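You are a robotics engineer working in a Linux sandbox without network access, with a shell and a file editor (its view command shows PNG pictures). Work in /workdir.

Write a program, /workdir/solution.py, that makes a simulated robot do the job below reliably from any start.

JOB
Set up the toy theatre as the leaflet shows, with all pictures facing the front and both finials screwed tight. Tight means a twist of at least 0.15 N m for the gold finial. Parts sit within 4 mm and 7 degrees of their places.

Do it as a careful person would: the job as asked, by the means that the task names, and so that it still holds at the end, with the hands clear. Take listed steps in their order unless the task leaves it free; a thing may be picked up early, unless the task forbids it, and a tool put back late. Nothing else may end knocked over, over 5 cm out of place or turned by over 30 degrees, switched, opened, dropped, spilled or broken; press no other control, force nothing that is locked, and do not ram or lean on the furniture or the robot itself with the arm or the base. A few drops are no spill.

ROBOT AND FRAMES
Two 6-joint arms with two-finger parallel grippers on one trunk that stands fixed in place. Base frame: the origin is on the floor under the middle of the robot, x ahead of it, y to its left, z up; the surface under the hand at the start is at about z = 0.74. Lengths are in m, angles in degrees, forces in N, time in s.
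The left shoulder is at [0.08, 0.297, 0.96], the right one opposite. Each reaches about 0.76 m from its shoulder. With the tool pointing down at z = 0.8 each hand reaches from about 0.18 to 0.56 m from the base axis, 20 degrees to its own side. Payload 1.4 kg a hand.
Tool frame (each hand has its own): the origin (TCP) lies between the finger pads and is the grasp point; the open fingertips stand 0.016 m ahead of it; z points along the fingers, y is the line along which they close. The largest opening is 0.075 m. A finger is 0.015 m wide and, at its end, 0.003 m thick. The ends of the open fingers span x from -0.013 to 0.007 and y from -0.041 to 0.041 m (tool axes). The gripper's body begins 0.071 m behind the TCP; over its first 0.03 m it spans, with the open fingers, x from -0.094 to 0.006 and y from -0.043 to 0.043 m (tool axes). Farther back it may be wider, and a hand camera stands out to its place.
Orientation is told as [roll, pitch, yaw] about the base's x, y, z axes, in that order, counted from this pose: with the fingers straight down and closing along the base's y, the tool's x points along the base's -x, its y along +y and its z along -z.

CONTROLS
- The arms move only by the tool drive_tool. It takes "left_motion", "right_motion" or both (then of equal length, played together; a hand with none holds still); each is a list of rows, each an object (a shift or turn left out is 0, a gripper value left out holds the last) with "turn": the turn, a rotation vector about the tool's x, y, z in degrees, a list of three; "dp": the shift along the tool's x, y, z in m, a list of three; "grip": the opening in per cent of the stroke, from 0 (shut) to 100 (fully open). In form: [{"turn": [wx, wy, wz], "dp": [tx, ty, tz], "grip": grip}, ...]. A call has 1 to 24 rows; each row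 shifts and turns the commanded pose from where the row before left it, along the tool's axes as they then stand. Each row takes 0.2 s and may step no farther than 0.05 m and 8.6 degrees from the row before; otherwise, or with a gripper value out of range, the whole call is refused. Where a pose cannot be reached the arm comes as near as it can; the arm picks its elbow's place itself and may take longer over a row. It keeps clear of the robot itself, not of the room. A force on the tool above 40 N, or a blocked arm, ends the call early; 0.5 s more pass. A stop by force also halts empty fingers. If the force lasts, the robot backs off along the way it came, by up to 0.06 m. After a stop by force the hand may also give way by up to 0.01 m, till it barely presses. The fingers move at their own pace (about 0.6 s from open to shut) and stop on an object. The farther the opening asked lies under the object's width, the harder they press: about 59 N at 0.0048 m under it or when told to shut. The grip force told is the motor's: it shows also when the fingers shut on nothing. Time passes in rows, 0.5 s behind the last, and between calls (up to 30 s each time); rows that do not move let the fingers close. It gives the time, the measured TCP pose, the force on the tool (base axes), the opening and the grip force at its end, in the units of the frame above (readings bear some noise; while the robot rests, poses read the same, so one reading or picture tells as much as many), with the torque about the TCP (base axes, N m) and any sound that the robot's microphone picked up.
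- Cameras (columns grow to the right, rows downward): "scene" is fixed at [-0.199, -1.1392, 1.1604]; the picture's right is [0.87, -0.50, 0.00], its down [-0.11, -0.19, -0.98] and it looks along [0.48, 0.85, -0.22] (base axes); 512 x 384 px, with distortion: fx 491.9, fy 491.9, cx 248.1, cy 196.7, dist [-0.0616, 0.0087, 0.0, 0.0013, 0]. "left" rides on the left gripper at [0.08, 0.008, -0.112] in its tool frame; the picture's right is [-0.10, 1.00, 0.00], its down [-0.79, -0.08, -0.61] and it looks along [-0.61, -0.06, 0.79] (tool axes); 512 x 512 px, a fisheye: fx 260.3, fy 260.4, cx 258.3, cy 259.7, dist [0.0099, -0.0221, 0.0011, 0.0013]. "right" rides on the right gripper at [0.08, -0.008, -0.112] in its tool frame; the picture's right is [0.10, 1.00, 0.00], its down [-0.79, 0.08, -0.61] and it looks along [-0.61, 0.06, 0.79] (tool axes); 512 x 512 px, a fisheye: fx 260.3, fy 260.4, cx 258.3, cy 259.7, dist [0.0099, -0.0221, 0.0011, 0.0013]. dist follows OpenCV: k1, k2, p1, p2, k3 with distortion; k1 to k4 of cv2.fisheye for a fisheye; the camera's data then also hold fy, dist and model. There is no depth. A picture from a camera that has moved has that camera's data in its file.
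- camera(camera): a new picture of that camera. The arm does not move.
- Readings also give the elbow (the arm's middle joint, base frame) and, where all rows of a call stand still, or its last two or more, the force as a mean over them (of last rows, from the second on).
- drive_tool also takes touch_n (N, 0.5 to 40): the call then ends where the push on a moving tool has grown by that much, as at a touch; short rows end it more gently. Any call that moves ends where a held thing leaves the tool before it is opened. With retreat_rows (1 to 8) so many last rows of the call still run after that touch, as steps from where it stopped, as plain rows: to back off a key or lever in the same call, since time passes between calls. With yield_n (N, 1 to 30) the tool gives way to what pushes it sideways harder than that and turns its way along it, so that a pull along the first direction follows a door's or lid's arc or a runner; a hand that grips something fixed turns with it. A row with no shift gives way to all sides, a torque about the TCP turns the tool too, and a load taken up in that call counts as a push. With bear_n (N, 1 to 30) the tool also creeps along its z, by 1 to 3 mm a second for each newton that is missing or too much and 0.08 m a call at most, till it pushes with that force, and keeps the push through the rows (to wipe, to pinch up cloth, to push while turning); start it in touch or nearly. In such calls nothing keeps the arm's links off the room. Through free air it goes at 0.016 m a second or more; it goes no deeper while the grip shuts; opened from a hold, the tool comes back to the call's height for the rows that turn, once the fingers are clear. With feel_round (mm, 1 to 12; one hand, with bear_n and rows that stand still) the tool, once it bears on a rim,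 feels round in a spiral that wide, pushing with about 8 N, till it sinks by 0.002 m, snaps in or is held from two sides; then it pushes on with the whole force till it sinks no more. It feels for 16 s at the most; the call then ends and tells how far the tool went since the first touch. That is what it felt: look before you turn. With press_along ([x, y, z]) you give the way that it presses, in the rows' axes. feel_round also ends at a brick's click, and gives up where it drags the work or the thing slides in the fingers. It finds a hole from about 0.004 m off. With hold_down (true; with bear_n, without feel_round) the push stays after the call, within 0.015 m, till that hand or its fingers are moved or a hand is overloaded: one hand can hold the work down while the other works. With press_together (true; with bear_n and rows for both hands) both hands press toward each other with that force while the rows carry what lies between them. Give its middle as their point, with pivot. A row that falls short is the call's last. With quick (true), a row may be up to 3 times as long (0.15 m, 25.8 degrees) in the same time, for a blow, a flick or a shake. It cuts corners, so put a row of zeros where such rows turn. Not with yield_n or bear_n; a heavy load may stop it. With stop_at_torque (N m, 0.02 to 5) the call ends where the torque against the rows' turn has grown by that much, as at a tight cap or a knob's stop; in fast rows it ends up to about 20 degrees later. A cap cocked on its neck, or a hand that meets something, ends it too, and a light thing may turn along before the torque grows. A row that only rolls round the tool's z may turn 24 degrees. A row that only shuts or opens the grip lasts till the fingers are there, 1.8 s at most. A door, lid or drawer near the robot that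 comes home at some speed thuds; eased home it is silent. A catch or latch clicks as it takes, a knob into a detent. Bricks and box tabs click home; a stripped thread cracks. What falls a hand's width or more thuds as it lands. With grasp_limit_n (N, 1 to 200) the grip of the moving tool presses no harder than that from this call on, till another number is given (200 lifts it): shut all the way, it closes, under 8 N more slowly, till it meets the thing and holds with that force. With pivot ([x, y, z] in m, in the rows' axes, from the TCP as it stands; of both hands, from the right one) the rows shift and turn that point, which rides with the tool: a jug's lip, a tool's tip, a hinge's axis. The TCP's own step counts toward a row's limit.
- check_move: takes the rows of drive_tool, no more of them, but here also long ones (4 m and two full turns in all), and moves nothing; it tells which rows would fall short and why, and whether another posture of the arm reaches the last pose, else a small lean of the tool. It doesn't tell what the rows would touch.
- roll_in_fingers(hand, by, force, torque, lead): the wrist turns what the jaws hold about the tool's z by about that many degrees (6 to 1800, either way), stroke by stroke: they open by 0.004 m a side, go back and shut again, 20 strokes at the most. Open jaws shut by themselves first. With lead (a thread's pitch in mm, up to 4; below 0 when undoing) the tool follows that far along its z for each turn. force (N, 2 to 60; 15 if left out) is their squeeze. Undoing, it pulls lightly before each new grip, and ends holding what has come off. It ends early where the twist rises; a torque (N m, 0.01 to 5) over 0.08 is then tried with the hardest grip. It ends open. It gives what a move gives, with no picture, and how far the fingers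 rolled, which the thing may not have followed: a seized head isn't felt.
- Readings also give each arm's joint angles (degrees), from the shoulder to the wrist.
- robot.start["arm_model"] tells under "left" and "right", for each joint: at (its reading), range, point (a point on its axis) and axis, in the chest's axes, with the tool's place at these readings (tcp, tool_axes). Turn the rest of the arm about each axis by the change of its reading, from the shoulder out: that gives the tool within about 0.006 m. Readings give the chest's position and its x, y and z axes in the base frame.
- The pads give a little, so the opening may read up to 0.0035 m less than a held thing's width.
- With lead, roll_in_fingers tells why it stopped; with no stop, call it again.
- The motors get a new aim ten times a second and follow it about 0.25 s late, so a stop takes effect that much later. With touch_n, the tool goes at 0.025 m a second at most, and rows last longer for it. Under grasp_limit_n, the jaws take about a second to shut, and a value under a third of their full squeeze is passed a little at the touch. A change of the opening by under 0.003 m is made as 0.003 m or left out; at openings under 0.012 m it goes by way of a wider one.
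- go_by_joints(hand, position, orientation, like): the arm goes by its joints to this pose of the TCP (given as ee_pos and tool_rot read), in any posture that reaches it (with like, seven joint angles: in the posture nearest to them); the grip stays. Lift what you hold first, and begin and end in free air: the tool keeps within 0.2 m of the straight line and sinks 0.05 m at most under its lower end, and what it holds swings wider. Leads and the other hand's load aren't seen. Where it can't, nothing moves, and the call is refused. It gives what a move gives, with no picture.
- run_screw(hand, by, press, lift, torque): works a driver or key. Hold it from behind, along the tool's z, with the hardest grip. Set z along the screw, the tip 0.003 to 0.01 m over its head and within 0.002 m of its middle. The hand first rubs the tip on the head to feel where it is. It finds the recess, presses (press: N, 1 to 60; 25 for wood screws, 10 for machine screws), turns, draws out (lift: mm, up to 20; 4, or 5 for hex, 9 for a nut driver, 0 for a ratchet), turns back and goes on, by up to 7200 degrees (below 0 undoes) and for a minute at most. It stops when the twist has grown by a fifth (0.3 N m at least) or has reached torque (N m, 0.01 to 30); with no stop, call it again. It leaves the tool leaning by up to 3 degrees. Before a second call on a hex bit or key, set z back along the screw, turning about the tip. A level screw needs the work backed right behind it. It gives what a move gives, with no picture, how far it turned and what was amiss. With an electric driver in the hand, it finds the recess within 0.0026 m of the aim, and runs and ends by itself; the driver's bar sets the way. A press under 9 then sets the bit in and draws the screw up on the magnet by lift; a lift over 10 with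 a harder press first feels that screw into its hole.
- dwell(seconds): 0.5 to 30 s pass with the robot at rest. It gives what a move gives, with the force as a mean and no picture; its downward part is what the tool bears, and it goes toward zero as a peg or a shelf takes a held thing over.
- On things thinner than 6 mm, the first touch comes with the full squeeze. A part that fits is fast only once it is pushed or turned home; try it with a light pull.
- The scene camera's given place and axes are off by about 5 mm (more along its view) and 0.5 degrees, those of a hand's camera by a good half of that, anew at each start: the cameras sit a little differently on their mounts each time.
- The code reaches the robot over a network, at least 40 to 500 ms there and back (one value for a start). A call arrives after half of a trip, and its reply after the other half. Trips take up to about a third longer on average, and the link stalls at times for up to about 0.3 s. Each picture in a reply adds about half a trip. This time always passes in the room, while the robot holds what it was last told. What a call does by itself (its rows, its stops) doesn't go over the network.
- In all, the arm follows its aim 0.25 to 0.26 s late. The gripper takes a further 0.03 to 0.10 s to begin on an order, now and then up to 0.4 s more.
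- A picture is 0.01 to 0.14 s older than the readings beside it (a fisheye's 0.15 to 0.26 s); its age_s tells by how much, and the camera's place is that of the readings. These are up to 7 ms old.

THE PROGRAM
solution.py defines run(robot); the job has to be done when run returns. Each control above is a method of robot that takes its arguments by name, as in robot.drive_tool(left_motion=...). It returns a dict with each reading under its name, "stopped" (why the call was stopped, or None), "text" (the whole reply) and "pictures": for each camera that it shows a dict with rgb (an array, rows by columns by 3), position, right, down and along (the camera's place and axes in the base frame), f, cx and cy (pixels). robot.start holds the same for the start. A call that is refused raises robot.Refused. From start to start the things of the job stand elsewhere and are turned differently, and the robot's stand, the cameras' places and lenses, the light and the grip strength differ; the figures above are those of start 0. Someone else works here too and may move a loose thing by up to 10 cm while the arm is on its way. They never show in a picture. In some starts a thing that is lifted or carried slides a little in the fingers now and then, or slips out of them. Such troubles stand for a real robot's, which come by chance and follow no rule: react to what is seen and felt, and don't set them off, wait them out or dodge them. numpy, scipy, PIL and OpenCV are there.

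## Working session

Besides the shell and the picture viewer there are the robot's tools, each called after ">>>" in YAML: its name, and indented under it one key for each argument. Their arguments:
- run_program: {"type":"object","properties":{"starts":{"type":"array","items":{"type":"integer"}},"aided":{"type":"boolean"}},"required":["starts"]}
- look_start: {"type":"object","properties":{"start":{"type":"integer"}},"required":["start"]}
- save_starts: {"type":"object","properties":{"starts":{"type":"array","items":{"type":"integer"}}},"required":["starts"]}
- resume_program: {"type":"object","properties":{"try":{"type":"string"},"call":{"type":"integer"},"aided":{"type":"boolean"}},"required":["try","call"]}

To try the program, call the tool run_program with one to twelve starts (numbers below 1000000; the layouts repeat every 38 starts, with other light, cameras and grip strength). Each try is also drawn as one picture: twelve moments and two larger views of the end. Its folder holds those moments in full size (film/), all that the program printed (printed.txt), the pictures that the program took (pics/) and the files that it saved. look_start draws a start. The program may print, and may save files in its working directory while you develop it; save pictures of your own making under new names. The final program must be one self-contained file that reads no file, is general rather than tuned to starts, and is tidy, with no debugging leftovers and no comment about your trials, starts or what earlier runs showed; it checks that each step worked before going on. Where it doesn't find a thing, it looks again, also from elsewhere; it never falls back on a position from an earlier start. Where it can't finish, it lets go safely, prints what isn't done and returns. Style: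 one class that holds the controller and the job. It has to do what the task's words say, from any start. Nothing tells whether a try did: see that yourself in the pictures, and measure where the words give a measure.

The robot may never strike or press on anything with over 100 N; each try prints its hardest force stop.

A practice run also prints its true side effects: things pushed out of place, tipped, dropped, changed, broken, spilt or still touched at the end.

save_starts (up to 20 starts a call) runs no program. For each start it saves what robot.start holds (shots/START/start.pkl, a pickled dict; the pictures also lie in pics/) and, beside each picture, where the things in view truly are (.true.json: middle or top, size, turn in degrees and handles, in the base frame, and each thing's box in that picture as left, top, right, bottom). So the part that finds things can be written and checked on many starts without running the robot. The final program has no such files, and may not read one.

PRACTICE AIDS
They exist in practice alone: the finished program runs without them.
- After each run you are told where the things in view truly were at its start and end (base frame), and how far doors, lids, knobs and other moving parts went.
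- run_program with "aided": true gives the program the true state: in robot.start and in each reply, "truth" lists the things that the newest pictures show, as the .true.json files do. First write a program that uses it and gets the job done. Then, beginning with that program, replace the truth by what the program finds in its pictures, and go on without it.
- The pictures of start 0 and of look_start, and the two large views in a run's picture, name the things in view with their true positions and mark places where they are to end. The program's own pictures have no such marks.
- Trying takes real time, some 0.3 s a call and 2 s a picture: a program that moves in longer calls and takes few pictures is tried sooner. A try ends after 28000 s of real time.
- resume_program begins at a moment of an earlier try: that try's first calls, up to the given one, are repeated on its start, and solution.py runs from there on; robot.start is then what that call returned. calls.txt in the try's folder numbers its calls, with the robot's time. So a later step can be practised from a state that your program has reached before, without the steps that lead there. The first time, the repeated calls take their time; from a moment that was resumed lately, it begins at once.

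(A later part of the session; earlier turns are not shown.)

```bash
cd /workdir && cat dev/arm.py dev/harness.py
```

```text
from kit import *


# ---------------------------------------------------------------- the arms

UPPER_ARM, FOREARM, FOREARM_BEND, WRIST = 0.264, np.hypot(0.245, 0.06), np.arctan2(0.06, 0.245), 0.074
TOOL_FROM_WRIST = np.array([0.044, 0, 0.1663])
JOINT_RANGES = DEG * np.array([(-140, -88, 2, -88, -88, -118), (140, 118, 175, 88, 88, 118)])
JOINT_LAGS = DEG * np.array([0.12, 0.45, 0.25, 0.3, 0.26, 0.25])  # how far friction keeps each joint behind its aim
JOINT_LEVERS = np.array([0.5, 0.5, 0.45, 0.3, 0.25, 0.15])
# A finger's sections (mm): z, y of its inner and its outer face, x of its slanted edge
FINGER = np.array([(16, 0, 2.5, -5), (5, 0, 4.6, -15), (-6, 0, 6.3, -23), (-20, 0.8, 11, -36), (-34, 2, 17, -60),
                   (-48, 3, 23, -94), (-58, 3, 24, -94)])


def to_joints(hand, tools):
    """The joint angles for tool poses, and how far they stay from the arm's limits (negative: out of reach)."""
    wrist = tools[..., :3, 3] - tools[..., :3, :3] @ TOOL_FROM_WRIST - hand.shoulder
    swing = np.arctan2(wrist[..., 1], wrist[..., 0])
    local = spin(-swing[..., None] * Z) @ tools[..., :3, :3]
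    pitch = np.arctan2(local[..., 0, 2], local[..., 2, 2])
    local = spin(-pitch[..., None] * Y) @ local
    out, up = length(wrist[..., :2]) - 0.02 - WRIST * np.sin(pitch), wrist[..., 2] - WRIST * np.cos(pitch)
    span = np.hypot(out, up)
    bend = np.arccos(np.clip((span ** 2 - UPPER_ARM ** 2 - FOREARM ** 2) / (2 * UPPER_ARM * FOREARM), -1, 1))
    lean = np.arctan2(out, up) - np.arctan2(FOREARM * np.sin(bend), UPPER_ARM + FOREARM * np.cos(bend))
    joints = np.stack([swing, lean, bend + FOREARM_BEND, (pitch - lean - bend - FOREARM_BEND + np.pi) % (2 * np.pi) - np.pi,
                       np.arctan2(local[..., 1, 2], local[..., 2, 2]), np.arctan2(local[..., 0, 1], local[..., 0, 0])], -1)
    spare = np.minimum(joints - JOINT_RANGES[0], JOINT_RANGES[1] - joints).min(-1)
    return joints, np.minimum(spare, 10 * (UPPER_ARM + FOREARM - span))


def to_links(hand, joints):
    """The tool's pose at these joint angles, and each joint's place and axis."""
    axes = np.array([Z, Y, Y, Y, -X, -Z])
    steps = np.array([hand.shoulder, 0.02 * X, UPPER_ARM * Z, (-0.06, 0, 0.245), WRIST * Z, 0 * Z])
    link, places, directions = np.eye(4), [], []
    for k in range(6):
        link = link @ pose(steps[k], spin(joints[..., k, None] * axes[k]))
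        places.append(link[..., :3, 3])
        directions.append(link[..., :3, :3] @ axes[k])
    return Thing(tool=link @ pose(TOOL_FROM_WRIST), places=np.stack(places, -2), axes=np.stack(directions, -2))


def error_effects(hand, joints):
    """How each unknown of the arm's calibration shifts and turns the tool, in the tool's axes."""
    links = to_links(hand, joints)
    tip, axes = links.tool[..., None, :3, 3], links.tool[..., :3, :3]
    masses = np.concatenate([links.places[..., 2:5, :], apply(links.tool, [(-0.04, 0, -0.1)]).reshape(tip.shape)], -2)
    levers = np.cross(masses[..., None, :, :] - links.places[..., :, None, :], -Z)
    beyond = np.array([(1, 1, 1, 1), (1, 1, 1, 1), (0, 1, 1, 1), (0, 0, 1, 1), (0, 0, 0, 1), (0, 0, 0, 1)])
    loads = np.einsum('...jmk,...jk,jm->...j', levers, links.axes, beyond * (1, 0.7, 0.3, 0.7)) / (1, 0.8, 0.4, 0.1, 0.05, 0.02)
    each = np.concatenate([np.cross(links.axes, tip - links.places) @ axes, links.axes @ axes], -1)
    stand = np.concatenate([np.concatenate([axes, 0 * axes], -1),
                            np.concatenate([np.cross(np.eye(3), tip - (0.45, 0, 0.75)) @ axes, axes], -1)], -2)
    effects = [each * factor[..., None] for factor in (joints ** 0, joints ** 0, loads, np.tanh(8 * loads))]
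    return np.swapaxes(np.concatenate(effects + [stand, 0 * each + np.eye(6)], -2), -1, -2)


# The unknowns: each joint's passing play, offset, sag and play under load; the arm's stand; the tool's mount
ERROR_SIZES = np.r_[np.outer([0.35, 0.8, 0.5, 0.4], [1, 0.6, 0.6, 1, 1.3, 1.5]).ravel() * DEG, np.diag(spread((10, 10, 4), (0.3, 0.3, 1.2))),
                    np.diag(spread(1.5, 1.7))]


def true_tool(hand, joints):
    return nudge(to_links(hand, joints).tool, error_effects(hand, joints) @ hand.errors)


def joints_for(hand, tools):
    """The joint readings at which the tool truly has these poses, and how far they stay from the limits."""
    joints, spare = to_joints(hand, tools)
    for _ in range(2):
        errors = error_effects(hand, joints) @ hand.errors
        joints, spare = to_joints(hand, tools @ inverse(nudge(np.eye(4), errors)))
    return joints, spare


def lags_of(hand, share=1):
    """How far the joints stand behind their aims, as far as this share of their friction accounts for it."""
    return np.clip(to_joints(hand, hand.aim)[0] - hand.joints, -share * JOINT_LAGS, share * JOINT_LAGS)


def tool_doubt(hand):
    """The uncertainty of the tool's true pose, as a matrix root."""
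    effects = error_effects(hand, hand.joints)
    return np.linalg.cholesky(effects @ hand.doubts @ effects.T)


def learn_errors(hand, root, values, covariance):
    """Kalman step: a picture moved the tool by root @ values and left this share of its uncertainty."""
    gain = hand.doubts @ np.linalg.solve(root, error_effects(hand, hand.joints)).T
    hand.errors = hand.errors + gain @ values
    hand.doubts = hand.doubts - gain @ (np.eye(6) - covariance) @ gain.T


def forget_play(hand, travel):
    """The joints' play changes as they move."""
    kept = np.r_[np.full(6, 0.95 * np.exp(-travel / 0.5)), np.full(len(ERROR_SIZES) - 6, 0.9998)]
    hand.errors = hand.errors * kept
    hand.doubts = hand.doubts * np.outer(kept, kept) + np.diag((1 - kept ** 2) * ERROR_SIZES ** 2)


def finger_model(side):
    rings = [np.array([(6, inner, z), (6, outer, z), (back, outer, z), (back, inner, z)]) * (1, side, 1)
             for z, inner, outer, back in FINGER]
    return shape(*[loft(first, second, 'hand', exact=second[0, 2] > -50) for first, second in zip(rings, rings[1:])])


def palm_model():
    return shape(box((-94, 7), (-45, 45), (-80, -56), 'hand', exact=False),
                 box((68, 92), (-18, 18), (-140, -122), 'hand', exact=False),
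                 loft(ring(30, -80, (-44, 0), 8), ring(34, -270, (-44, 0), 8), 'hand', exact=False))


def make_hand(name, start):
    side = 1 if name == 'left' else -1
    tool = frame(name + ' hand', None, np.eye(4), palm_model())
    hand = Thing(name=name, side=side, shoulder=np.add(start['chest position'], (0.06, 0.3 * side, 0)), tool=tool,
                 fingers=[frame(f'{name} finger {k}', tool, np.eye(4), finger_model(k)) for k in (1, -1)],
                 errors=0 * ERROR_SIZES, doubts=np.diag(ERROR_SIZES ** 2), joints=None, held=None)
    take_readings(hand, start)
    hand.aim = hand.read
    hand.eye = frame(name + ' camera', tool, inverse(hand.read) @ camera_pose(start['pictures'][name]))
    return hand


def camera_pose(picture):
    return pose(picture['position'], Rotation.from_matrix(np.c_[picture['right'], picture['down'], picture['along']]).as_matrix())


def take_readings(hand, reply):
    axes = Rotation.from_euler('xyz', reply[hand.name + '_tool_rot'], degrees=True).as_matrix() @ TOOL_DOWN
    hand.read, hand.opening = pose(reply[hand.name + '_ee_pos'], axes), reply[hand.name + '_width']
    hand.squeeze, hand.twist = reply[hand.name + '_grip_force'], reply[hand.name + '_ft_torque'][2]
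    joints = to_joints(hand, hand.read)[0]
    if hand.joints is not None and length(joints - hand.joints) > 0.2 * DEG:
        forget_play(hand, length(joints - hand.joints))
    hand.joints, hand.tool.pose = joints, true_tool(hand, joints)
    for finger, side in zip(hand.fingers, (1, -1)):
        finger.pose = pose(side * hand.opening / 2 * Y)


# ---------------------------------------------------------------- room to move

def finger_balls():
    """Balls (x, y, z, radius) that fill a finger."""
    balls, z = [], 13.8
    while z > -56:
        outer, back = (np.interp(-z, -FINGER[:, 0], FINGER[:, column]) for column in (2, 3))
        radius = max(2.2, 0.55 * outer)
        ends = 6 - 0.8 * radius, back + 0.8 * radius
        balls += [(x, outer / 2, z, radius) for x in np.linspace(*ends, int((ends[0] - ends[1]) / (1.7 * radius)) + 2)]
        z -= 1.7 * radius
    return np.array(balls) * MM


FINGER_BALLS = finger_balls()
PALM_BALLS = MM * np.array([(x, y, -70, 14) for x in np.linspace(-83, -4, 5) for y in np.linspace(-34, 34, 5)]
                           + [(-44, 0, z, 32) for z in (-105, -135, -165, -195)] + [(-84, 0, -93, 19)]
                           + [(x, 0, -114, 9) for x in (0, 20, 40, 58)] + [(80, y, -112, 18) for y in (-10, 10)])


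def gripper_balls(opening, load=()):
    """Balls that fill the gripper and the points that it carries, in the tool's axes."""
    finger = FINGER_BALLS + (0, opening / 2, 0, 0)
    load = np.reshape(load, (-1, 3))
    load = load[thin_out(load, 7 * MM)]
    return np.r_[finger, finger * (1, -1, 1, 1), PALM_BALLS, np.c_[load, np.full(len(load), 1 * MM)]]


def arm_balls(hand, joints, tools, gripper):
    """The middles and the radii of balls that fill the gripper and its arm."""
    links = to_links(hand, joints)
    elbow, bend, wrist = (links.places[:, k] for k in (2, 3, 4))
    arm = [wrist + 0.045 * links.axes[:, 4], (wrist + bend) / 2] + [bend + share * (elbow - bend) for share in np.linspace(0, 1, 6)]
    return np.concatenate([apply(tools, gripper[:, :3]), np.stack(arm, 1)], 1), np.r_[gripper[:, 3], 0.036, 0.038, [0.05] * 6]


def gaps_between(middles, radii, other):
    """For each set of balls, its least distance from another arm's balls."""
    others, sizes = other[0][0], other[1]
    gaps = np.full(len(middles), 1.0)
    for k in np.flatnonzero(cKDTree(others).query(middles, distance_upper_bound=0.16)[0].min(1) < 1):
        gaps[k] = (cdist(middles[k], others) - radii[:, None] - sizes).min()
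    return gaps


def gaps_in(room, middles, radii, give=0):
    """For each set of balls, its least distance from the things, the table, the leaflet and the robot's trunk.

    The fingertips may come nearer to the table by 'give'. The bulky parts keep higher beside the board,
    where other things may lie."""
    on_board = over_board(apply(inverse(room.board), middles), -2 * MM)
    x, y, z = np.moveaxis(apply(inverse(room.table), middles), -1, 0)
    floor = np.where(on_board, -0.018, -0.024 + 0.045 * (np.abs(y) > 0.41) * (radii > 0.0135))
    leaflet = np.maximum.reduce([0.175 + 0.25 * z - x, np.abs(y) - 0.31, z - 0.26])
    trunk = np.maximum(middles[..., 0] - 0.12, middles[..., 2] - 0.93)
    gaps = np.minimum.reduce([z - floor + give * (radii < 4 * MM), leaflet, trunk]) - radii
    for some in (radii <= 0.015, radii > 0.015):
        near = room.things.query(middles[:, some], distance_upper_bound=radii[some].max() + 0.025)[0]
        gaps[:, some] = np.minimum(gaps[:, some], near - radii[some])
    return gaps.min(1, initial=0.025)
# development only: logs, overlays and checkpoints round the builder
import pickle as _pk, time as _time, os as _os, traceback as _tb
np.set_printoptions(precision=1, suppress=True, linewidth=200)
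_K = np.r_[[1e3] * 3, [1 / DEG] * 3]
_log = None
def say(*a):
    global _log
    _log = _log or open('log.txt', 'w'); print(*a, file=_log, flush=True)
def _overlay(view, nodes, wanted):
    im = cv2.resize(np.clip(255 * (view.rgb.clip(0) / 255) ** 0.85, 0, 255).astype(np.uint8), None, fx=2, fy=2, interpolation=cv2.INTER_CUBIC)
    m = outlines(view, nodes, wanted)
    if len(m.owner):
        st, me = find_steps(m, 3); f = ((abs(st) < 1.2) & (me > 0.15)).any(1)
        for p, g in zip(m.pixels, f):
            c = ((p + 0.5) * 2 - 0.5) * 16; cv2.circle(im, (int(c[0]), int(c[1])), 12, (0, 255, 0) if g else (255, 0, 255), -1, cv2.LINE_AA, 4)
    return im[..., ::-1]
class Spy:
    def __init__(s, robot): s.r = robot; s.start = robot.start; s.Refused = getattr(robot, 'Refused', Exception); s.n = 0; s.t = 0; s.calls = []; s.last = {}
    def __getattr__(s, name):
        def f(**kw):
            r = getattr(s.r, name)(**kw); s.n += 1; s.t = r.get('time', s.t)
            if name != 'camera': s.last = r
            s.calls.append((s.n, name, kw, {k: v for k, v in r.items() if k not in ('pictures', 'text')}))
            extra = [l for l in r['text'].split('\n') if l and not l.startswith(('left_', 'right_', 'chest', 'time', 'left joints', 'right joints'))] if name != 'camera' else []
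            if r['stopped'] or extra: say(f'   #{s.n} {name} !', r['stopped'], extra)
            return r
        return f
class Dev(TheatreBuilder):
    depth = 0; QUIET = ('other', 'nodes', 'call', 'room', 'balls', 'body', 'view_of', 'snap', 'keep', 'drive', 'route', 'align', 'look', 'misses', 'goal_costs', 'source_costs', 'meeting', 'watch', 'above', 'glide', 'doubt', 'standoff', 'withdraw', 'close_in', 'let_go', 'target', 'stroke', 'scattered', 'swung', 'pulled', 'shut_idle', 'squeeze', 'engaged', 'seated', 'free_spots', 'handle_hold', 'next_part', 'build', 'reach', 'outlook', 'prepare', 'assemble')
    def __init__(s, robot):
        super().__init__(Spy(robot)); s.lessons = []; _os.makedirs('ov', exist_ok=True)
    def align(s, views, loose=(), *a, **kw):
        before = [v.hand.tool.pose for v in views] + [s.stage.pose] + [n.pose for n, _ in loose]; t = _time.time()
        r = super().align(views, loose, *a, **kw)
        after = [v.hand.tool.pose for v in views] + [s.stage.pose] + [n.pose for n, _ in loose]
        say('  ' * s.depth + f'#{s.robot.n} align', 'ok' if r.good else 'BAD', f'{_time.time()-t:.1f}s', [(c, round(float(x), 2)) for c, x in r.by_view], {k: (r.count[k], round(x, 2)) for k, x in r.share.items() if k != 'board'},
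            *[f'{n}{twist_to(x, y) * _K}' for n, x, y in zip([v.hand.name[0] for v in views] + ['st'] + ['pt'] * 9, before, after) if n != 'st' or np.abs(twist_to(x, y) * _K).max() > 0.25])
        for k, v in enumerate(views):
            n = s.robot.n - len(views) + 1 + k
            cv2.imwrite(f'ov/{n:03d}_{v.hand.name}.jpg', _overlay(v, s.nodes(), [x for x in s.nodes() if x is not s.table]))
            root = np.eye(6)
            s.lessons.append(dict(n=n, hand=v.hand.name, good=r.good, joints=v.hand.joints, read=v.hand.read, tool=v.hand.tool.pose, before=before[k], eye=v.hand.eye.pose, opening=v.hand.opening, held=v.hand.held and v.hand.held.name,
                                  poses={x.name: world(x) for x in s.nodes() + v.blinds}, by_view=r.by_view[k]))
        return r
    def watch(s, part, *a, **kw):
        r = super().watch(part, *a, **kw); m = s.misses(part) * 1e3
        seen, col = agreement(r.views, s.nodes(), part)
        say('  ' * s.depth + f'      seen {seen:.2f} col {col.mean():.2f}', *(('miss', m.ravel(), 'tilt', spin_of((inverse(s.target(part)) @ world(part))[:3, :3]) / DEG) if np.abs(m).max() < 45 else ()))
        return r
    def glide(s, hand, aim, step, **kw):
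        d = (aim - hand.aim)[:3, 3]; r0 = hand.read; r = super().glide(hand, aim, step, **kw)
        if _tb.extract_stack()[-2].name != 'move': say('  ' * s.depth + f'#{s.robot.n} glide', d * 1e3, 'went', (hand.read - r0)[:3, 3] * 1e3, 'lead', (hand.aim - hand.read)[:3, 3] * 1e3, 'F', s.reading(hand))
        return r
    def reading(s, h): return np.array(s.robot.last.get(h.name + '_wrist_force', (0, 0, 0)))
    def persist(s, action, *part):
        s.checkpoint(part[0].name if part else 'step'); return TheatreBuilder.persist(s, action, *part)
    def recover(s, part):
        s.checkpoint('RECOVER'); return TheatreBuilder.recover(s, part)
    def sweep(s, hand, tools, **kw):
        r = super().sweep(hand, tools, **kw)
        say('  ' * s.depth + f'#{s.robot.n} sweep {len(tools)}', r, 'J6', round(hand.joints[5] / DEG), 'Tz', hand.twist, 'F', s.reading(hand), 'err', (hand.tool.pose - tools[-1])[:3, 3] * 1e3); return r
    def plan(s, part):
        t = _time.time(); c, holds = super().plan(part)
        say('  ' * s.depth + f'#{s.robot.n} plan {part.name} {c:.1f}', *[f'{h.hand.name[0]}{h.width*1e3:.0f}' for h in holds], f'{_time.time()-t:.0f}s'); return c, holds
    def locate(s, parts, views):
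        t = _time.time(); _pk.dump((parts, views, s.nodes()), open(f'views_{s.robot.n:03d}.pkl', 'wb')); r = super().locate(parts, views)
        say('  ' * s.depth + f'#{s.robot.n} locate {len(views)} views {_time.time()-t:.0f}s', *[f'{p.name} ' + ('MISSING' if p in r else str(apply(inverse(s.table.pose) @ world(p), p.model.middle) * 1e3)) for p in parts]); return r
    def checkpoint(s, tag):
        _pk.dump({k: v for k, v in vars(s).items() if k not in ('robot', 'lessons', 'setbacks')}, open(f'state_{s.robot.n:03d}.pkl', 'wb')); say(f'== checkpoint {s.robot.n} {tag} t={s.robot.t}')
def _short(x):
    if isinstance(x, Thing): return getattr(x, 'name', 'thing')
    if isinstance(x, np.ndarray): return str(x[:3, 3] * 1e3) if x.shape == (4, 4) else str(x) if x.size < 7 else 'array'
    if isinstance(x, (list, tuple)): return '[' + ','.join(_short(y) for y in x[:4]) + ']'
    return f'{x:.4g}' if isinstance(x, float) else str(x)
def _wrap(name):
    def f(s, *a, **kw):
        t = _time.time(); big = name not in ('move', 'set_opening', 'travel')
        if big: say('  ' * s.depth + f'#{s.robot.n} > {name}', *map(_short, a))
        s.depth += 1
        try: r = getattr(TheatreBuilder, name)(s, *a, **kw)
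        except RuntimeError as e:
            if not hasattr(e, 'told'): e.told = say(f'#{s.robot.n} !! {name}:', e)
            raise
        finally: s.depth -= 1
        more = ''
        if not big: h = a[0]; more = f'F{s.reading(h)} w{h.opening*1e3:.1f}' + (f' err{np.r_[(h.tool.pose[:3,3]-a[1][:3,3])*1e3, spin_of(h.tool.pose[:3,:3]@a[1][:3,:3].T)/DEG]}' if name != 'set_opening' else '')
        say('  ' * s.depth + f'#{s.robot.n} < {name}', *(() if big else map(_short, a)), '->', _short(r), f'{_time.time()-t:.1f}s', more); return r
    return f
for _n, _f in list(vars(TheatreBuilder).items()):
    if callable(_f) and not _n.startswith('_') and _n not in Dev.QUIET and _n not in vars(Dev): setattr(Dev, _n, _wrap(_n))
def run(robot):
    t = _time.time()
    if 'RESUME' in globals():
        d = Dev.__new__(Dev); d.robot = Spy(robot); d.lessons = []; _os.makedirs('ov', exist_ok=True); restore(d, '/workdir/runs/' + RESUME); Dev.prepare = lambda s: None
    else: d = Dev(robot)
    try: dev_main(d)
    except Exception: say(_tb.format_exc()); print(_tb.format_exc().strip().split('\n')[-1])
    finally:
        _pk.dump((d.lessons, d.robot.calls), open('record.pkl', 'wb')); d.checkpoint('end'); print(f'real {_time.time()-t:.0f}s')
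def restore(d, path):
    vars(d).update(_pk.load(open(path, 'rb'))); d.setbacks = (RuntimeError, d.robot.Refused); d.depth = 0; d.robot.n = int(path.split('_')[-1][:-4]); renew(d)
def renew(d):
    fresh = make_parts(); d.P = {p.name: p for p in d.parts}; d.parts = [d.P[f.name] for f in fresh]
    for f, p in zip(fresh, d.parts):
        for k, v in vars(f).items():
            if k not in ('parent', 'pose', 'done') or not hasattr(p, k): setattr(p, k, [d.P[x.name] for x in v] if k == 'posts' else v)
        p.grips = make_grips(p)
    if d.table.parent is not None:
        d.table.parent, d.table.pose = None, d.board.pose
        for p in d.parts: p.done = p.parent is d.stage
        for h in d.hands: h.squeeze = h.twist = 0
```

```bash
cd /workdir && cat dev/plan.py dev/kit.py && cat tmp/lg.sh tmp/lag.py tmp/t3.py
```

```text
from find import *


# ---------------------------------------------------------------- grips

PAD = MM * np.array([(-3, 14.5), (4, 14.5), (-7, 8), (3, 8), (-12, 1), (2, 1), (-14, -6), (0, -6)])  # tool x, z
EDGE_HOLDS = {  # where a cutout that lies flat has parallel edges: closing axis, width, middle (y, z)
    'flower bank': [(2, 29, (0, 14.5)), (2, 26, (-55, 23))], 'creature': [(1, 43, (0, 26)), (1, 51, (0, 5))],
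    'pine tree': [(1, 12, (0, 22)), (1, 45, (0, 29))], 'oak tree': [(1, 15, (0, 40)), (1, 68, (0, 78))],
    'tower': [(1, 28, (0, 45)), (1, 28, (0, 80))], 'mountain': [(2, 41, (56, 30)), (2, 61, (8, 30))], 'night sky': [],
}


def holds_of(part):
    """Where the part has parallel faces (mm): closing axis, width, middles, and how far past these the fingertips may go."""
    def line(x, y, zs):
        return [(x, y, z) for z in zs]

    if part.kind == 'cutout':
        face = part.model.skin[part.model.skin[:, 0] < -1.9 * MM] * (0, 1, 1)
        face = face[np.argsort(-cKDTree(face).query_ball_point(face, 8 * MM, return_length=True), kind='stable')]
        return [(0, 4, face[thin_out(face, 0.006 + part.model.radius / 8)] / MM, (9,))] + [
            (axis, width, [(0, *middle)], (1.5,)) for axis, width, middle in EDGE_HOLDS[part.name]]
    if part.kind == 'post':
        inward, heights = -np.sign(part.place[1, 3]), (24, 50, 80, 110, 130)
        return [(0, 16, line(0, 0, heights), (2.5, 5.5, 11)), (1, 16, line(0, 0, heights), (2.5,)),
                (1, 27.5, line(0, 5.7 * inward, (26,)), (2.5, 5.5, 11)), (1, 23, line(0, 3.5 * inward, (58,)), (2.5, 5.5, 11)),
                (1, 40.6, line(0, 12.3 * inward, (133,)), (2.5, 5.5, 11))]
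    if part.kind == 'arch':
        ys = (-75, -45, -20, 0, 20, 45, 75)
        return [(0, 24, [(-2, y, 4) for y in ys], (4, 9)), (0, 4, [(-12, y, 21 - abs(y) / 5) for y in ys[2:5]], (7,)),
                (2, 8, [(3, y, 4) for y in ys], (8,))]
    return [(0, 24, [(0, 0, 7.5)], (3.5,))]


def make_grips(part):
    """All poses of the tool, in the part's axes, in which it can hold the part, with their widths and costs."""
    tree, found = cKDTree(part.model.skin), []
    angles = np.arange(0, 360, 15)[:, None] * DEG
    for axis, width, middles, depths in holds_of(part):
        across = np.eye(3)[axis]
        axes = spin(angles * across) @ np.roll(np.eye(3), axis - 1, 0)
        axes = np.concatenate([axes, axes * (-1, -1, 1)])
        if part.kind == 'finial':
            axes = (spin(angles[:12] * Z)[:, None] @ axes[axes[:, 2, 2] < -0.45]).reshape(-1, 3, 3)
        tools = np.concatenate([pose((np.array(middles)[:, None] + (depth - 16) * axes[:, :, 2]) * MM, axes).reshape(-1, 4, 4)
                                for depth in depths])
        pads = [np.insert(PAD, 1, side * width * MM / 2, 1) for side in (1, -1)]
        touch = np.sort([(tree.query(apply(tools, pad), distance_upper_bound=2.3 * MM)[0] < 1).mean(1) for pad in pads], 0)
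        touch = 0.6 * touch[0] + 0.4 * touch[1]
        some = np.flatnonzero(touch > (0.45 if width == 4 else 0))
        balls = gripper_balls((width + 5) * MM)
        some = some[(tree.query(apply(tools[some], balls[:, :3]), distance_upper_bound=0.04)[0] > balls[:, 3]
                     + np.where(balls[:, 2] < -0.055, 5 * MM, 0)).all(1)]
        found.append((tools[some], np.full(len(some), width * MM), touch[some]))
    tools, widths, touch = (np.concatenate(each) for each in zip(*found))
    lever = length((tools[:, :3, 3] - part.model.middle) * (1, 1, 0.3))
    on_curtain_edge = (part.kind == 'post') & (widths > 0.02)
    return Thing(poses=tools, widths=widths, costs=1.5 * (1 - touch) ** 2 + (lever / 0.075) ** 2 + 1.5 * on_curtain_edge)


def handle_grips(hand):
    """The poses of the tool, in the board's axes, in which it can hold the handle on its side."""
    tilts = np.tile((0, -15, -30), 3)[:, None] * DEG
    axes = spin(tilts * Y) @ TOOL_DOWN
    middles = np.repeat([(x, HANDLE_Y * hand.side, -0.008) for x in (-0.07, -0.03, 0.01)], 3, 0)
    return Thing(poses=pose(middles - 0.013 * axes[:, :, 2], axes), widths=np.full(9, 0.0105), costs=-tilts[:, 0])


def shortlist(hand, grips, costs, most):
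    """The cheapest of the hand's grips that differ from each other, as holds."""
    order = np.argsort(costs)[:np.isfinite(costs).sum()]
    tools = grips.poses[order]
    order = order[thin_out(np.c_[tools[:, :3, 3] / 0.04, 1.5 * tools[:, :3, 2], tools[:, :3, 1]], 1)]
    return [Thing(hand=hand, index=k, pose=grips.poses[k], width=grips.widths[k]) for k in order[:most]]


def way_out(tools):
    """The direction in which open fingers leave these poses: backward and upward, without brushing what is between them."""
    return unit(0.7 * (Z - tools[..., :3, 1] * tools[..., 2:3, 1]) - tools[..., :3, 2])


def grip_costs(hand, part, grips, place, room, slack, skew=np.eye(4)):
    """What each grip costs with the part at this place, with the fingers opened by the slack on either side.

    The cost is infinite where the arm can't reach the grip, leave it and lift it, or has no room to."""
    tools = place @ skew @ grips.poses
    costs = np.full(len(tools), np.inf)
    near = np.flatnonzero((to_joints(hand, tools)[1] > -8 * DEG) & (tools[:, 2, 2] < 0.3))
    itself = cKDTree(apply(place, part.model.skin))
    for width in np.unique(grips.widths[near]):
        some = near[grips.widths[near] == width]
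        out = way_out(tools[some])
        stops = np.array([shifted(tools[some], shift) for shift in (0, 0.016 * out, 0.04 * out, 0.025 * Z)])
        joints, spare = joints_for(hand, stops)
        spare, gaps, parting = spare.min(0), np.full(len(some), 1.0), np.zeros(len(some))
        gripper = gripper_balls(min(width + 2 * slack, 0.075))
        for k in range(len(stops)):
            free = np.flatnonzero((spare > 2 * DEG) & (gaps > 2.5 * MM))
            middles, radii = arm_balls(hand, joints[k, free], stops[k, free], gripper)
            gaps[free] = np.minimum(gaps[free], gaps_in(room, middles, radii, 4 * MM))
            if k < 3:
                parting[free] = (itself.query(middles, distance_upper_bound=0.06)[0] - radii).min(1)
                gaps[free] *= parting[free] > 0.5 * MM
        costs[some] = np.where((spare > 2 * DEG) & (gaps > 2.5 * MM), grips.costs[some] + 2.5 * np.exp(-spare / (6 * DEG))
                               + 3 * np.exp(-np.maximum(gaps, 0) / (4 * MM)) + 0.6 * (parting < 0.01), np.inf)
    return costs


def holds_agree(first, second, model):
    """Whether each gripper, opened, can come straight to its hold on the model while the other has its own."""
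    for still, moving in ((first, second), (second, first)):
        shut, opened = gripper_balls(still.width), gripper_balls(min(moving.width + 0.02, 0.075))
        middles = apply(moving.pose @ pose(-np.arange(0, 0.05, 0.015)[:, None] * Z), opened[:, :3])
        if gaps_between(middles, opened[:, 3], (apply(still.pose, shut[:, :3])[None], shut[:, 3])).min() < 0.01:
            return False
        if (cKDTree(model.skin).query(middles[1:], distance_upper_bound=0.04)[0] < opened[:, 3]).any():
            return False
    return True
from see import *


# ---------------------------------------------------------------- the kit (mm)
# Stage axes: origin in the middle of its top, x away from the audience, y to the audience's left, z up.
# The board's axes are those that the stage has where it is delivered.

SLOTS = {  # the slot in the stage (x, y, length) and the rack on the board (x, y)
    'flower bank': ((-50, 0, 84), (-137, 250)),
    'creature': ((-26, -2, 52), (-83, 250)),
    'pine tree': ((-2, -72, 20), (-27, 200)),
    'oak tree': ((-2, 58, 28), (-27, 300)),
    'tower': ((22, -42, 38), (-30, -285)),
    'mountain': ((46, 0, 110), (31, 250)),
    'night sky': ((70, 0, 140), (89, 250)),
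}
POST_HOLES = {'left post': (-70, 100), 'right post': (-70, -100)}
POST_TOP = 146.5 * MM * Z
HANDLE_Y = 374 * MM


def around(middle, half):
    return middle - half, middle + half


def stage_model():
    openings = [(x, y, 2.2, length / 2) for (x, y, length), _ in SLOTS.values()]
    openings += [(x, y, 5.1, 5.1) for x, y in POST_HOLES.values()]
    return shape(box((-84, 84), (-114, 114), (-18, 0), 'red', 'wood'),
                 *[box(around(x, a), around(y, b), (0, 0.02), 'hole') for x, y, a, b in openings])


def board_model():
    solids = [box((-175, 125), (-380, 380), (-24, -18), 'board')]
    solids += [box((-85, 35), around(y, 4), (-18, 0), 'rack', 'wood') for y in (-374, 374)]
    for (_, _, length), (x, y) in SLOTS.values():
        solids += [box(around(x, 8), around(y, length / 2 + 8), (-18, -8), 'rack', 'wood'),
                   box(around(x, 2.4), around(y, length / 2), (-8, -7.98), 'rock')]
    for y in (-230, -320):
        solids += [box(around(75, 11), around(y, 11), (-18, -6), 'rack', 'wood'),
                   box(around(75, 5.1), around(y, 5.1), (-6, -5.98), 'rock')]
    solids += [box(around(x, 6), (-181, -162), (-18, 2), 'rack', 'wood') for x in (-95, 45)]
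    return shape(*solids, pitch=4 * MM)


def over_board(points, margin):
    """Which points, given in the board's axes, lie this far within its outline."""
    return (np.abs(points[..., :2] - (-0.025, 0)) < np.array([0.15, 0.38]) - margin).all(-1)


def table_model():
    return shape(box((-230, 600), (-800, 800), (-50, -24), 'table', exact=False))


def mirrored(*half):
    """A whole outline from the y, z pairs of its left half."""
    half = np.reshape(half, (-1, 2))
    return np.r_[half, (half[::-1] * (-1, 1))[half[::-1, 0] != 0]]


CUTOUTS = {  # painted patches as y, z pairs from the middle of the tab's lower edge
    'flower bank': [('green', (70, 10, 69, 22, 65, 30, 56, 35, 47, 33, 40.5, 26, 35, 29.5, 26, 31, 18, 29, 13, 24.5,
                               7, 28, 0, 29, -8, 28, -14, 24.5, -19, 30, -28, 32, -36, 30, -41, 27, -46, 34, -55, 37,
                               -64, 33, -69, 23, -70, 10))],
    'creature': [('ply', (21, 17, 21.5, 34.5, 27, 37, 30, 44, 29.5, 52, 24, 57, 28, 63, 34, 64, 34, 72, 44, 73, 45.5, 79,
                          30, 87.5, 26.5, 88, 22, 99, 18.5, 88, 15, 85, 12, 77, 6, 85, -4, 88.5, -18, 89, -14.5, 75, -9, 73.5,
                          -9, 66, -14.5, 66, -17, 62, -30.5, 66, -26.5, 77, -28.5, 86, -37.5, 90, -45, 86, -47.5, 78, -37, 60,
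                          -30, 55, -29.5, 44, -24, 35, -21, 17)),
                 ('bark', mirrored(37, 10, 32, 17)),
                 ('teal', (19, 17, 21, 34.5, 10.5, 34.5, 12, 17)),
                 ('teal', (25, 41, 25, 55, -17, 56, -18, 60.5, -29, 62, -33, 68, -38.5, 68, -34, 59, -25, 55, -29, 48, -28, 41,
                           -23, 35.5, -23.5, 29, -19.5, 17, -12, 17, -12, 23, -6.5, 31, -7, 34.5, -16, 35.5, -5, 40, 12, 42)),
                 ('purple', (11.5, 56, 10.5, 71, 5, 83, -5, 87, -17, 88, -13, 76, -8, 74, -7.5, 56))],
    'pine tree': [('pine', mirrored(22.5, 28, 13, 48.3, 19.5, 48.3, 10.5, 68, 15.5, 68, 0, 107)),
                  ('bark', mirrored(15, 10, 6, 16, 6, 28))],
    'oak tree': [('orange', mirrored(0, 60, 9, 62.5, 21, 61, 30, 65.5, 34.5, 76, 33, 84, 29.5, 89, 29, 97, 24, 103.5,
                                     15, 106.5, 9, 112.5, 0, 115)),
                 ('bark', mirrored(20, 10, 9.5, 17, 7, 40, 9, 62))],
    'tower': [('rock', mirrored(27, 10, 23, 23, 14, 33)), ('wall', mirrored(14, 33, 14, 92)),
              ('red', mirrored(19, 92, 0, 127))],
    'mountain': [('purple', (90, 10, 90, 45, 72, 62, 56, 50, 30, 78, 8, 60, -18, 90, -50, 54, -69, 72, -90, 50, -90, 10))],
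    'night sky': [('dusk', mirrored(92, 10, 92, 75)), ('night', mirrored(92, 75, 92, 138))],
}


def cutout_model(name):
    """Origin in the middle of the tab's lower edge; the picture faces -x."""
    half = SLOTS[name][0][2] / 2 - 0.3
    patches = [('ply', mirrored(half - 1.5, 0, half, 1.5, half, 10))] + CUTOUTS[name]
    return shape(*[prism(outline, 0, -2 - 0.01 * layer, 2 - 0.01 * layer, 'ply', (paint, 'ply'))
                   for layer, (paint, outline) in enumerate(patches)])


def post_model(side):
    """Origin under the peg; the curtain is flush with the front and points to the middle of the stage."""
    curtain = np.array([(8, 13), (20.5, 13), (18.3, 40), (12.7, 61), (31.7, 121), (33.6, 146.5), (8, 146.5)])
    return shape(box((-8, 8), (-8, 8), (12, 146.5), 'gold'), box((-4.8, 4.8), (-4.8, 4.8), (0, 12), 'ply'),
                 loft(ring(3, 146.5, sides=8), ring(3, 165, sides=8), 'steel'),
                 prism(curtain * (-side, 1), 0, -8, -4, 'red'))


def arch_model():
    """Origin under the bar, midway between its holes; the fascia faces -x."""
    ys = np.linspace(0, 114, 13)
    hem = np.c_[ys, -11 - 5 * np.abs(np.sin(ys * np.pi / 38))]
    return shape(box((-10, 10), (-114, 114), (0, 8), 'red'),
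                 prism(mirrored(*hem.ravel(), 114, 8, 62, 8, 40, 15, 20, 28, 0, 33), 0, -14, -10, 'red'),
                 prism(ring(12.5, 0, (0, 13))[:, :2], 0, -14.02, -9.98, 'unknown', exact=False),
                 *[loft(ring(3.3, -0.02, (0, y), 8), ring(3.3, 8.02, (0, y), 8), 'hole') for y in (-100, 100)])


def finial_model():
    """Origin in the middle of its foot."""
    profile = [(12.2, 0), (12.2, 11.5), (5.5, 15.5), (8.1, 20.5), (4.4, 26)]
    return shape(*[loft(ring(*low), ring(*high), 'gold') for low, high in zip(profile, profile[1:])], pitch=2 * MM)


def make_parts():
    """The parts in the order of the leaflet.

    Each has its usual places on the board (homes), its place on the stage, how deep it goes in there, and the
    sides that can be up when it is put aside (rests). To be searched for, it has a shape (guide), the sides of
    that which can be up, and the turns that it is easily mistaken by (mixups)."""
    def part(name, kind, model, homes, place, foot, depth, rests, ups, guide=None, mixups=(), posts=()):
        return Thing(name=name, kind=kind, model=model, homes=homes, place=place, depth=depth * MM, posts=posts,
                     feet=np.outer((1, -1), foot * MM * Y), rests=rests, ups=ups, guide=guide or model,
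                     mixups=[np.eye(4), *mixups], parent=None, pose=None, grips=None, done=False)

    def at(*place, turn=0):
        return pose(np.array(place) * MM, spin(turn * DEG * Z))

    column = shape(box((-8, 8), (-8, 8), (12, 146.5), 'gold'))
    turns = [end @ at(0, 0, 0, turn=turn) for end in (np.eye(4), pose(158.5 * MM * Z, TOOL_DOWN)) for turn in range(0, 360, 45)]
    cutouts = [part(name, 'cutout', cutout_model(name), [at(*rack, -18)], at(x, y, -10), width / 2, 10, [-X, X], [-X, X])
               for name, ((x, y, width), rack) in SLOTS.items()]
    posts = [part(name, 'post', post_model(np.sign(y)), [at(75, -275 + 45 * np.sign(y), -18)], at(x, y, -12), 5, 12,
                  [X, -X, -np.sign(y) * Y], [X], column, turns[1:]) for name, (x, y) in POST_HOLES.items()]
    leanings = [spin(tilt * DEG * Y) @ Z for tilt in (-35, -90, 90, 150)]
    arch = part('arch', 'arch', arch_model(), [at(-25, -172, 2, turn=-90)], at(-70, 0, 136), 100, 17, leanings[:1], leanings,
                posts=posts)
    finial = finial_model()
    finials = [part(post.name.replace('post', 'finial'), 'finial', finial, [], post.place @ at(0, 0, 156), 0, 9, [Z], [Z, X],
                    posts=[post]) for post in posts[::-1]]
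    return cutouts + posts + [arch] + finials
#!/bin/bash
# lg.sh RUN [from-pattern] [to] : compact log (A=1 keeps align lines whole)
sed -n "/${2:-checkpoint}/,${3:-\$}p" /workdir/runs/$1/log.txt | grep -v '^  File\|^  *[~^][~^]*$\|^    [a-z]' | grep -v '> reach\|< reach\|> grasp\|< grasp\|> plan' | sed 's/-> None //; s/  */ /g; s/\[ /[/g' | if [ -n "$A" ]; then cat; else grep -v 'align ok'; fi | cut -c1-${W:-230}
import sys,pickle; sys.path.insert(0,'/workdir/dev')
from job import *
np.set_printoptions(precision=2,suppress=True,linewidth=200)
def moves(run):
    """per drive call: hand, n, aims (joints per row), joints before, joints after, reply"""
    L,C=pickle.load(open(f'/workdir/runs/{run}/record.pkl','rb')); out=[]; aim={}; prev={}
    H={n:Thing(shoulder=np.array([0.06,0.3*s,0.96])) for n,s in(('left',1),('right',-1))}
    def rd(r,n): return pose(r[n+'_ee_pos'],Rotation.from_euler('xyz',r[n+'_tool_rot'],degrees=True).as_matrix()@TOOL_DOWN)
    first=next(c[3] for c in C if c[1]!='camera')
    for l in L[:2]: aim[l['hand']]=l['read']
    for n,name,kw,r in C:
        if name!='drive_tool': continue
        for h in H:
            rows=kw.get(h+'_motion'); now=to_joints(H[h],rd(r,h))[0]
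            if h not in aim: aim[h]=rd(r,h)
            if rows and 'dp' in rows[0]:
                A=[aim[h]]
                for w in rows: A.append(nudge(A[-1],np.r_[w['dp'],np.array(w['turn'])*DEG]))
                aim[h]=A[-1]
                if r['stopped']: aim[h]=rd(r,h)
                elif h in prev: out.append(Thing(hand=h,n=n,aims=to_joints(H[h],np.array(A))[0]/DEG,before=prev[h]/DEG,after=now/DEG,r=r,A=A,read=rd(r,h)))
            prev[h]=now
    return out
if __name__=='__main__':
  for run in sys.argv[1:]:
    M=moves(run)
    for h in('left','right'):
        m=[x for x in M if x.hand==h and length(x.aims[-1]-x.aims[-2])<0.05]
        lag=np.array([x.aims[-1]-x.after for x in m]); d=np.array([x.after-x.before for x in m]); 
        s=f'{run} {h[0]} n={len(m)}'
        for j in range(6):
            up=lag[d[:,j]>0.4,j]; dn=lag[d[:,j]<-0.4,j]
            s+=f' | {np.median(up):.2f}({1.48*np.median(abs(up-np.median(up))):.2f}) {np.median(dn):.2f}({1.48*np.median(abs(dn-np.median(dn))):.2f})'
        print(s)
import sys; sys.path.insert(0,'/workdir/tmp')
from lag import *
M=moves(sys.argv[1])
for x in M:
    if x.hand==sys.argv[2] and int(sys.argv[3])<=x.n<=int(sys.argv[4]):
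        print(x.n,len(x.aims)-1,'J',x.after.round(0).astype(int),'cmd',x.aims[-1]-x.aims[0],'went',x.after-x.before,'lag',x.aims[-1]-x.after,'xyz',((x.A[-1]-x.read)[:3,3]*1e3).round(1))
```

```bash
cd /workdir && grep -n "!!\|checkpoint" runs/031_start50/log.txt | cut -c1-150
```

```text
29:== checkpoint 8 step t=20.4
33:== checkpoint 8 flower bank t=20.4
138:#96 !! peck: the flower bank doesn't go in
139:== checkpoint 96 RECOVER t=173.1
234:#159 !! install: the flower bank doesn't sit right
235:== checkpoint 159 RECOVER t=295.5
270:== checkpoint 172 creature t=321.0
344:== checkpoint 225 pine tree t=428.6
417:== checkpoint 278 oak tree t=497.6
522:#369 !! peck: the oak tree doesn't go in
523:== checkpoint 369 RECOVER t=619.9
641:#459 !! peck: the oak tree doesn't go in
642:== checkpoint 459 RECOVER t=776.1
763:#552 !! peck: the oak tree doesn't go in
764:== checkpoint 552 RECOVER t=933.9
895:== checkpoint 650 tower t=1096.7
1000:#739 !! peck: the tower doesn't go in
1001:== checkpoint 739 RECOVER t=1207.1
1087:== checkpoint 791 mountain t=1314.8
1193:#880 !! peck: the mountain doesn't go in
1194:== checkpoint 880 RECOVER t=1429.9
1294:#947 !! install: the mountain doesn't sit right
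1295:== checkpoint 947 RECOVER t=1553.1
1330:== checkpoint 960 night sky t=1577.4
1416:#1004 !! take: the night sky isn't seen where it should be
1417:== checkpoint 1004 RECOVER t=1715.7
1504:== checkpoint 1050 left post t=1818.7
1557:== checkpoint 1081 right post t=1872.9
1636:#1137 !! install: the right post doesn't sit right
1637:== checkpoint 1137 RECOVER t=1961.1
1672:== checkpoint 1150 arch t=1993.2
1803:#1264 !! peck: the arch doesn't go in
1804:== checkpoint 1264 RECOVER t=2157.3
1889:== checkpoint 1309 right finial t=2258.5
2011:#1408 !! tighten: the fingers missed the right finial
2012:== checkpoint 1408 RECOVER t=2400.1
2097:#1434 !! set_down: the right hand finds no free way
2098:== checkpoint 1434 RECOVER t=2471.5
2148:#1452 !! travel: stopped in row 6 (right hand): the force on the tool passed its limit at 76 N (the readings are from after the stop); the comman
2149:== checkpoint 1452 RECOVER t=2541.4
2233:#1480 !! insert: the right hand finds no free way
2234:== checkpoint 1480 RECOVER t=2594.6
2316:#1514 !! screw: the right finial isn't seen where it should be
2329:== checkpoint 1517 end t=2666.2
```

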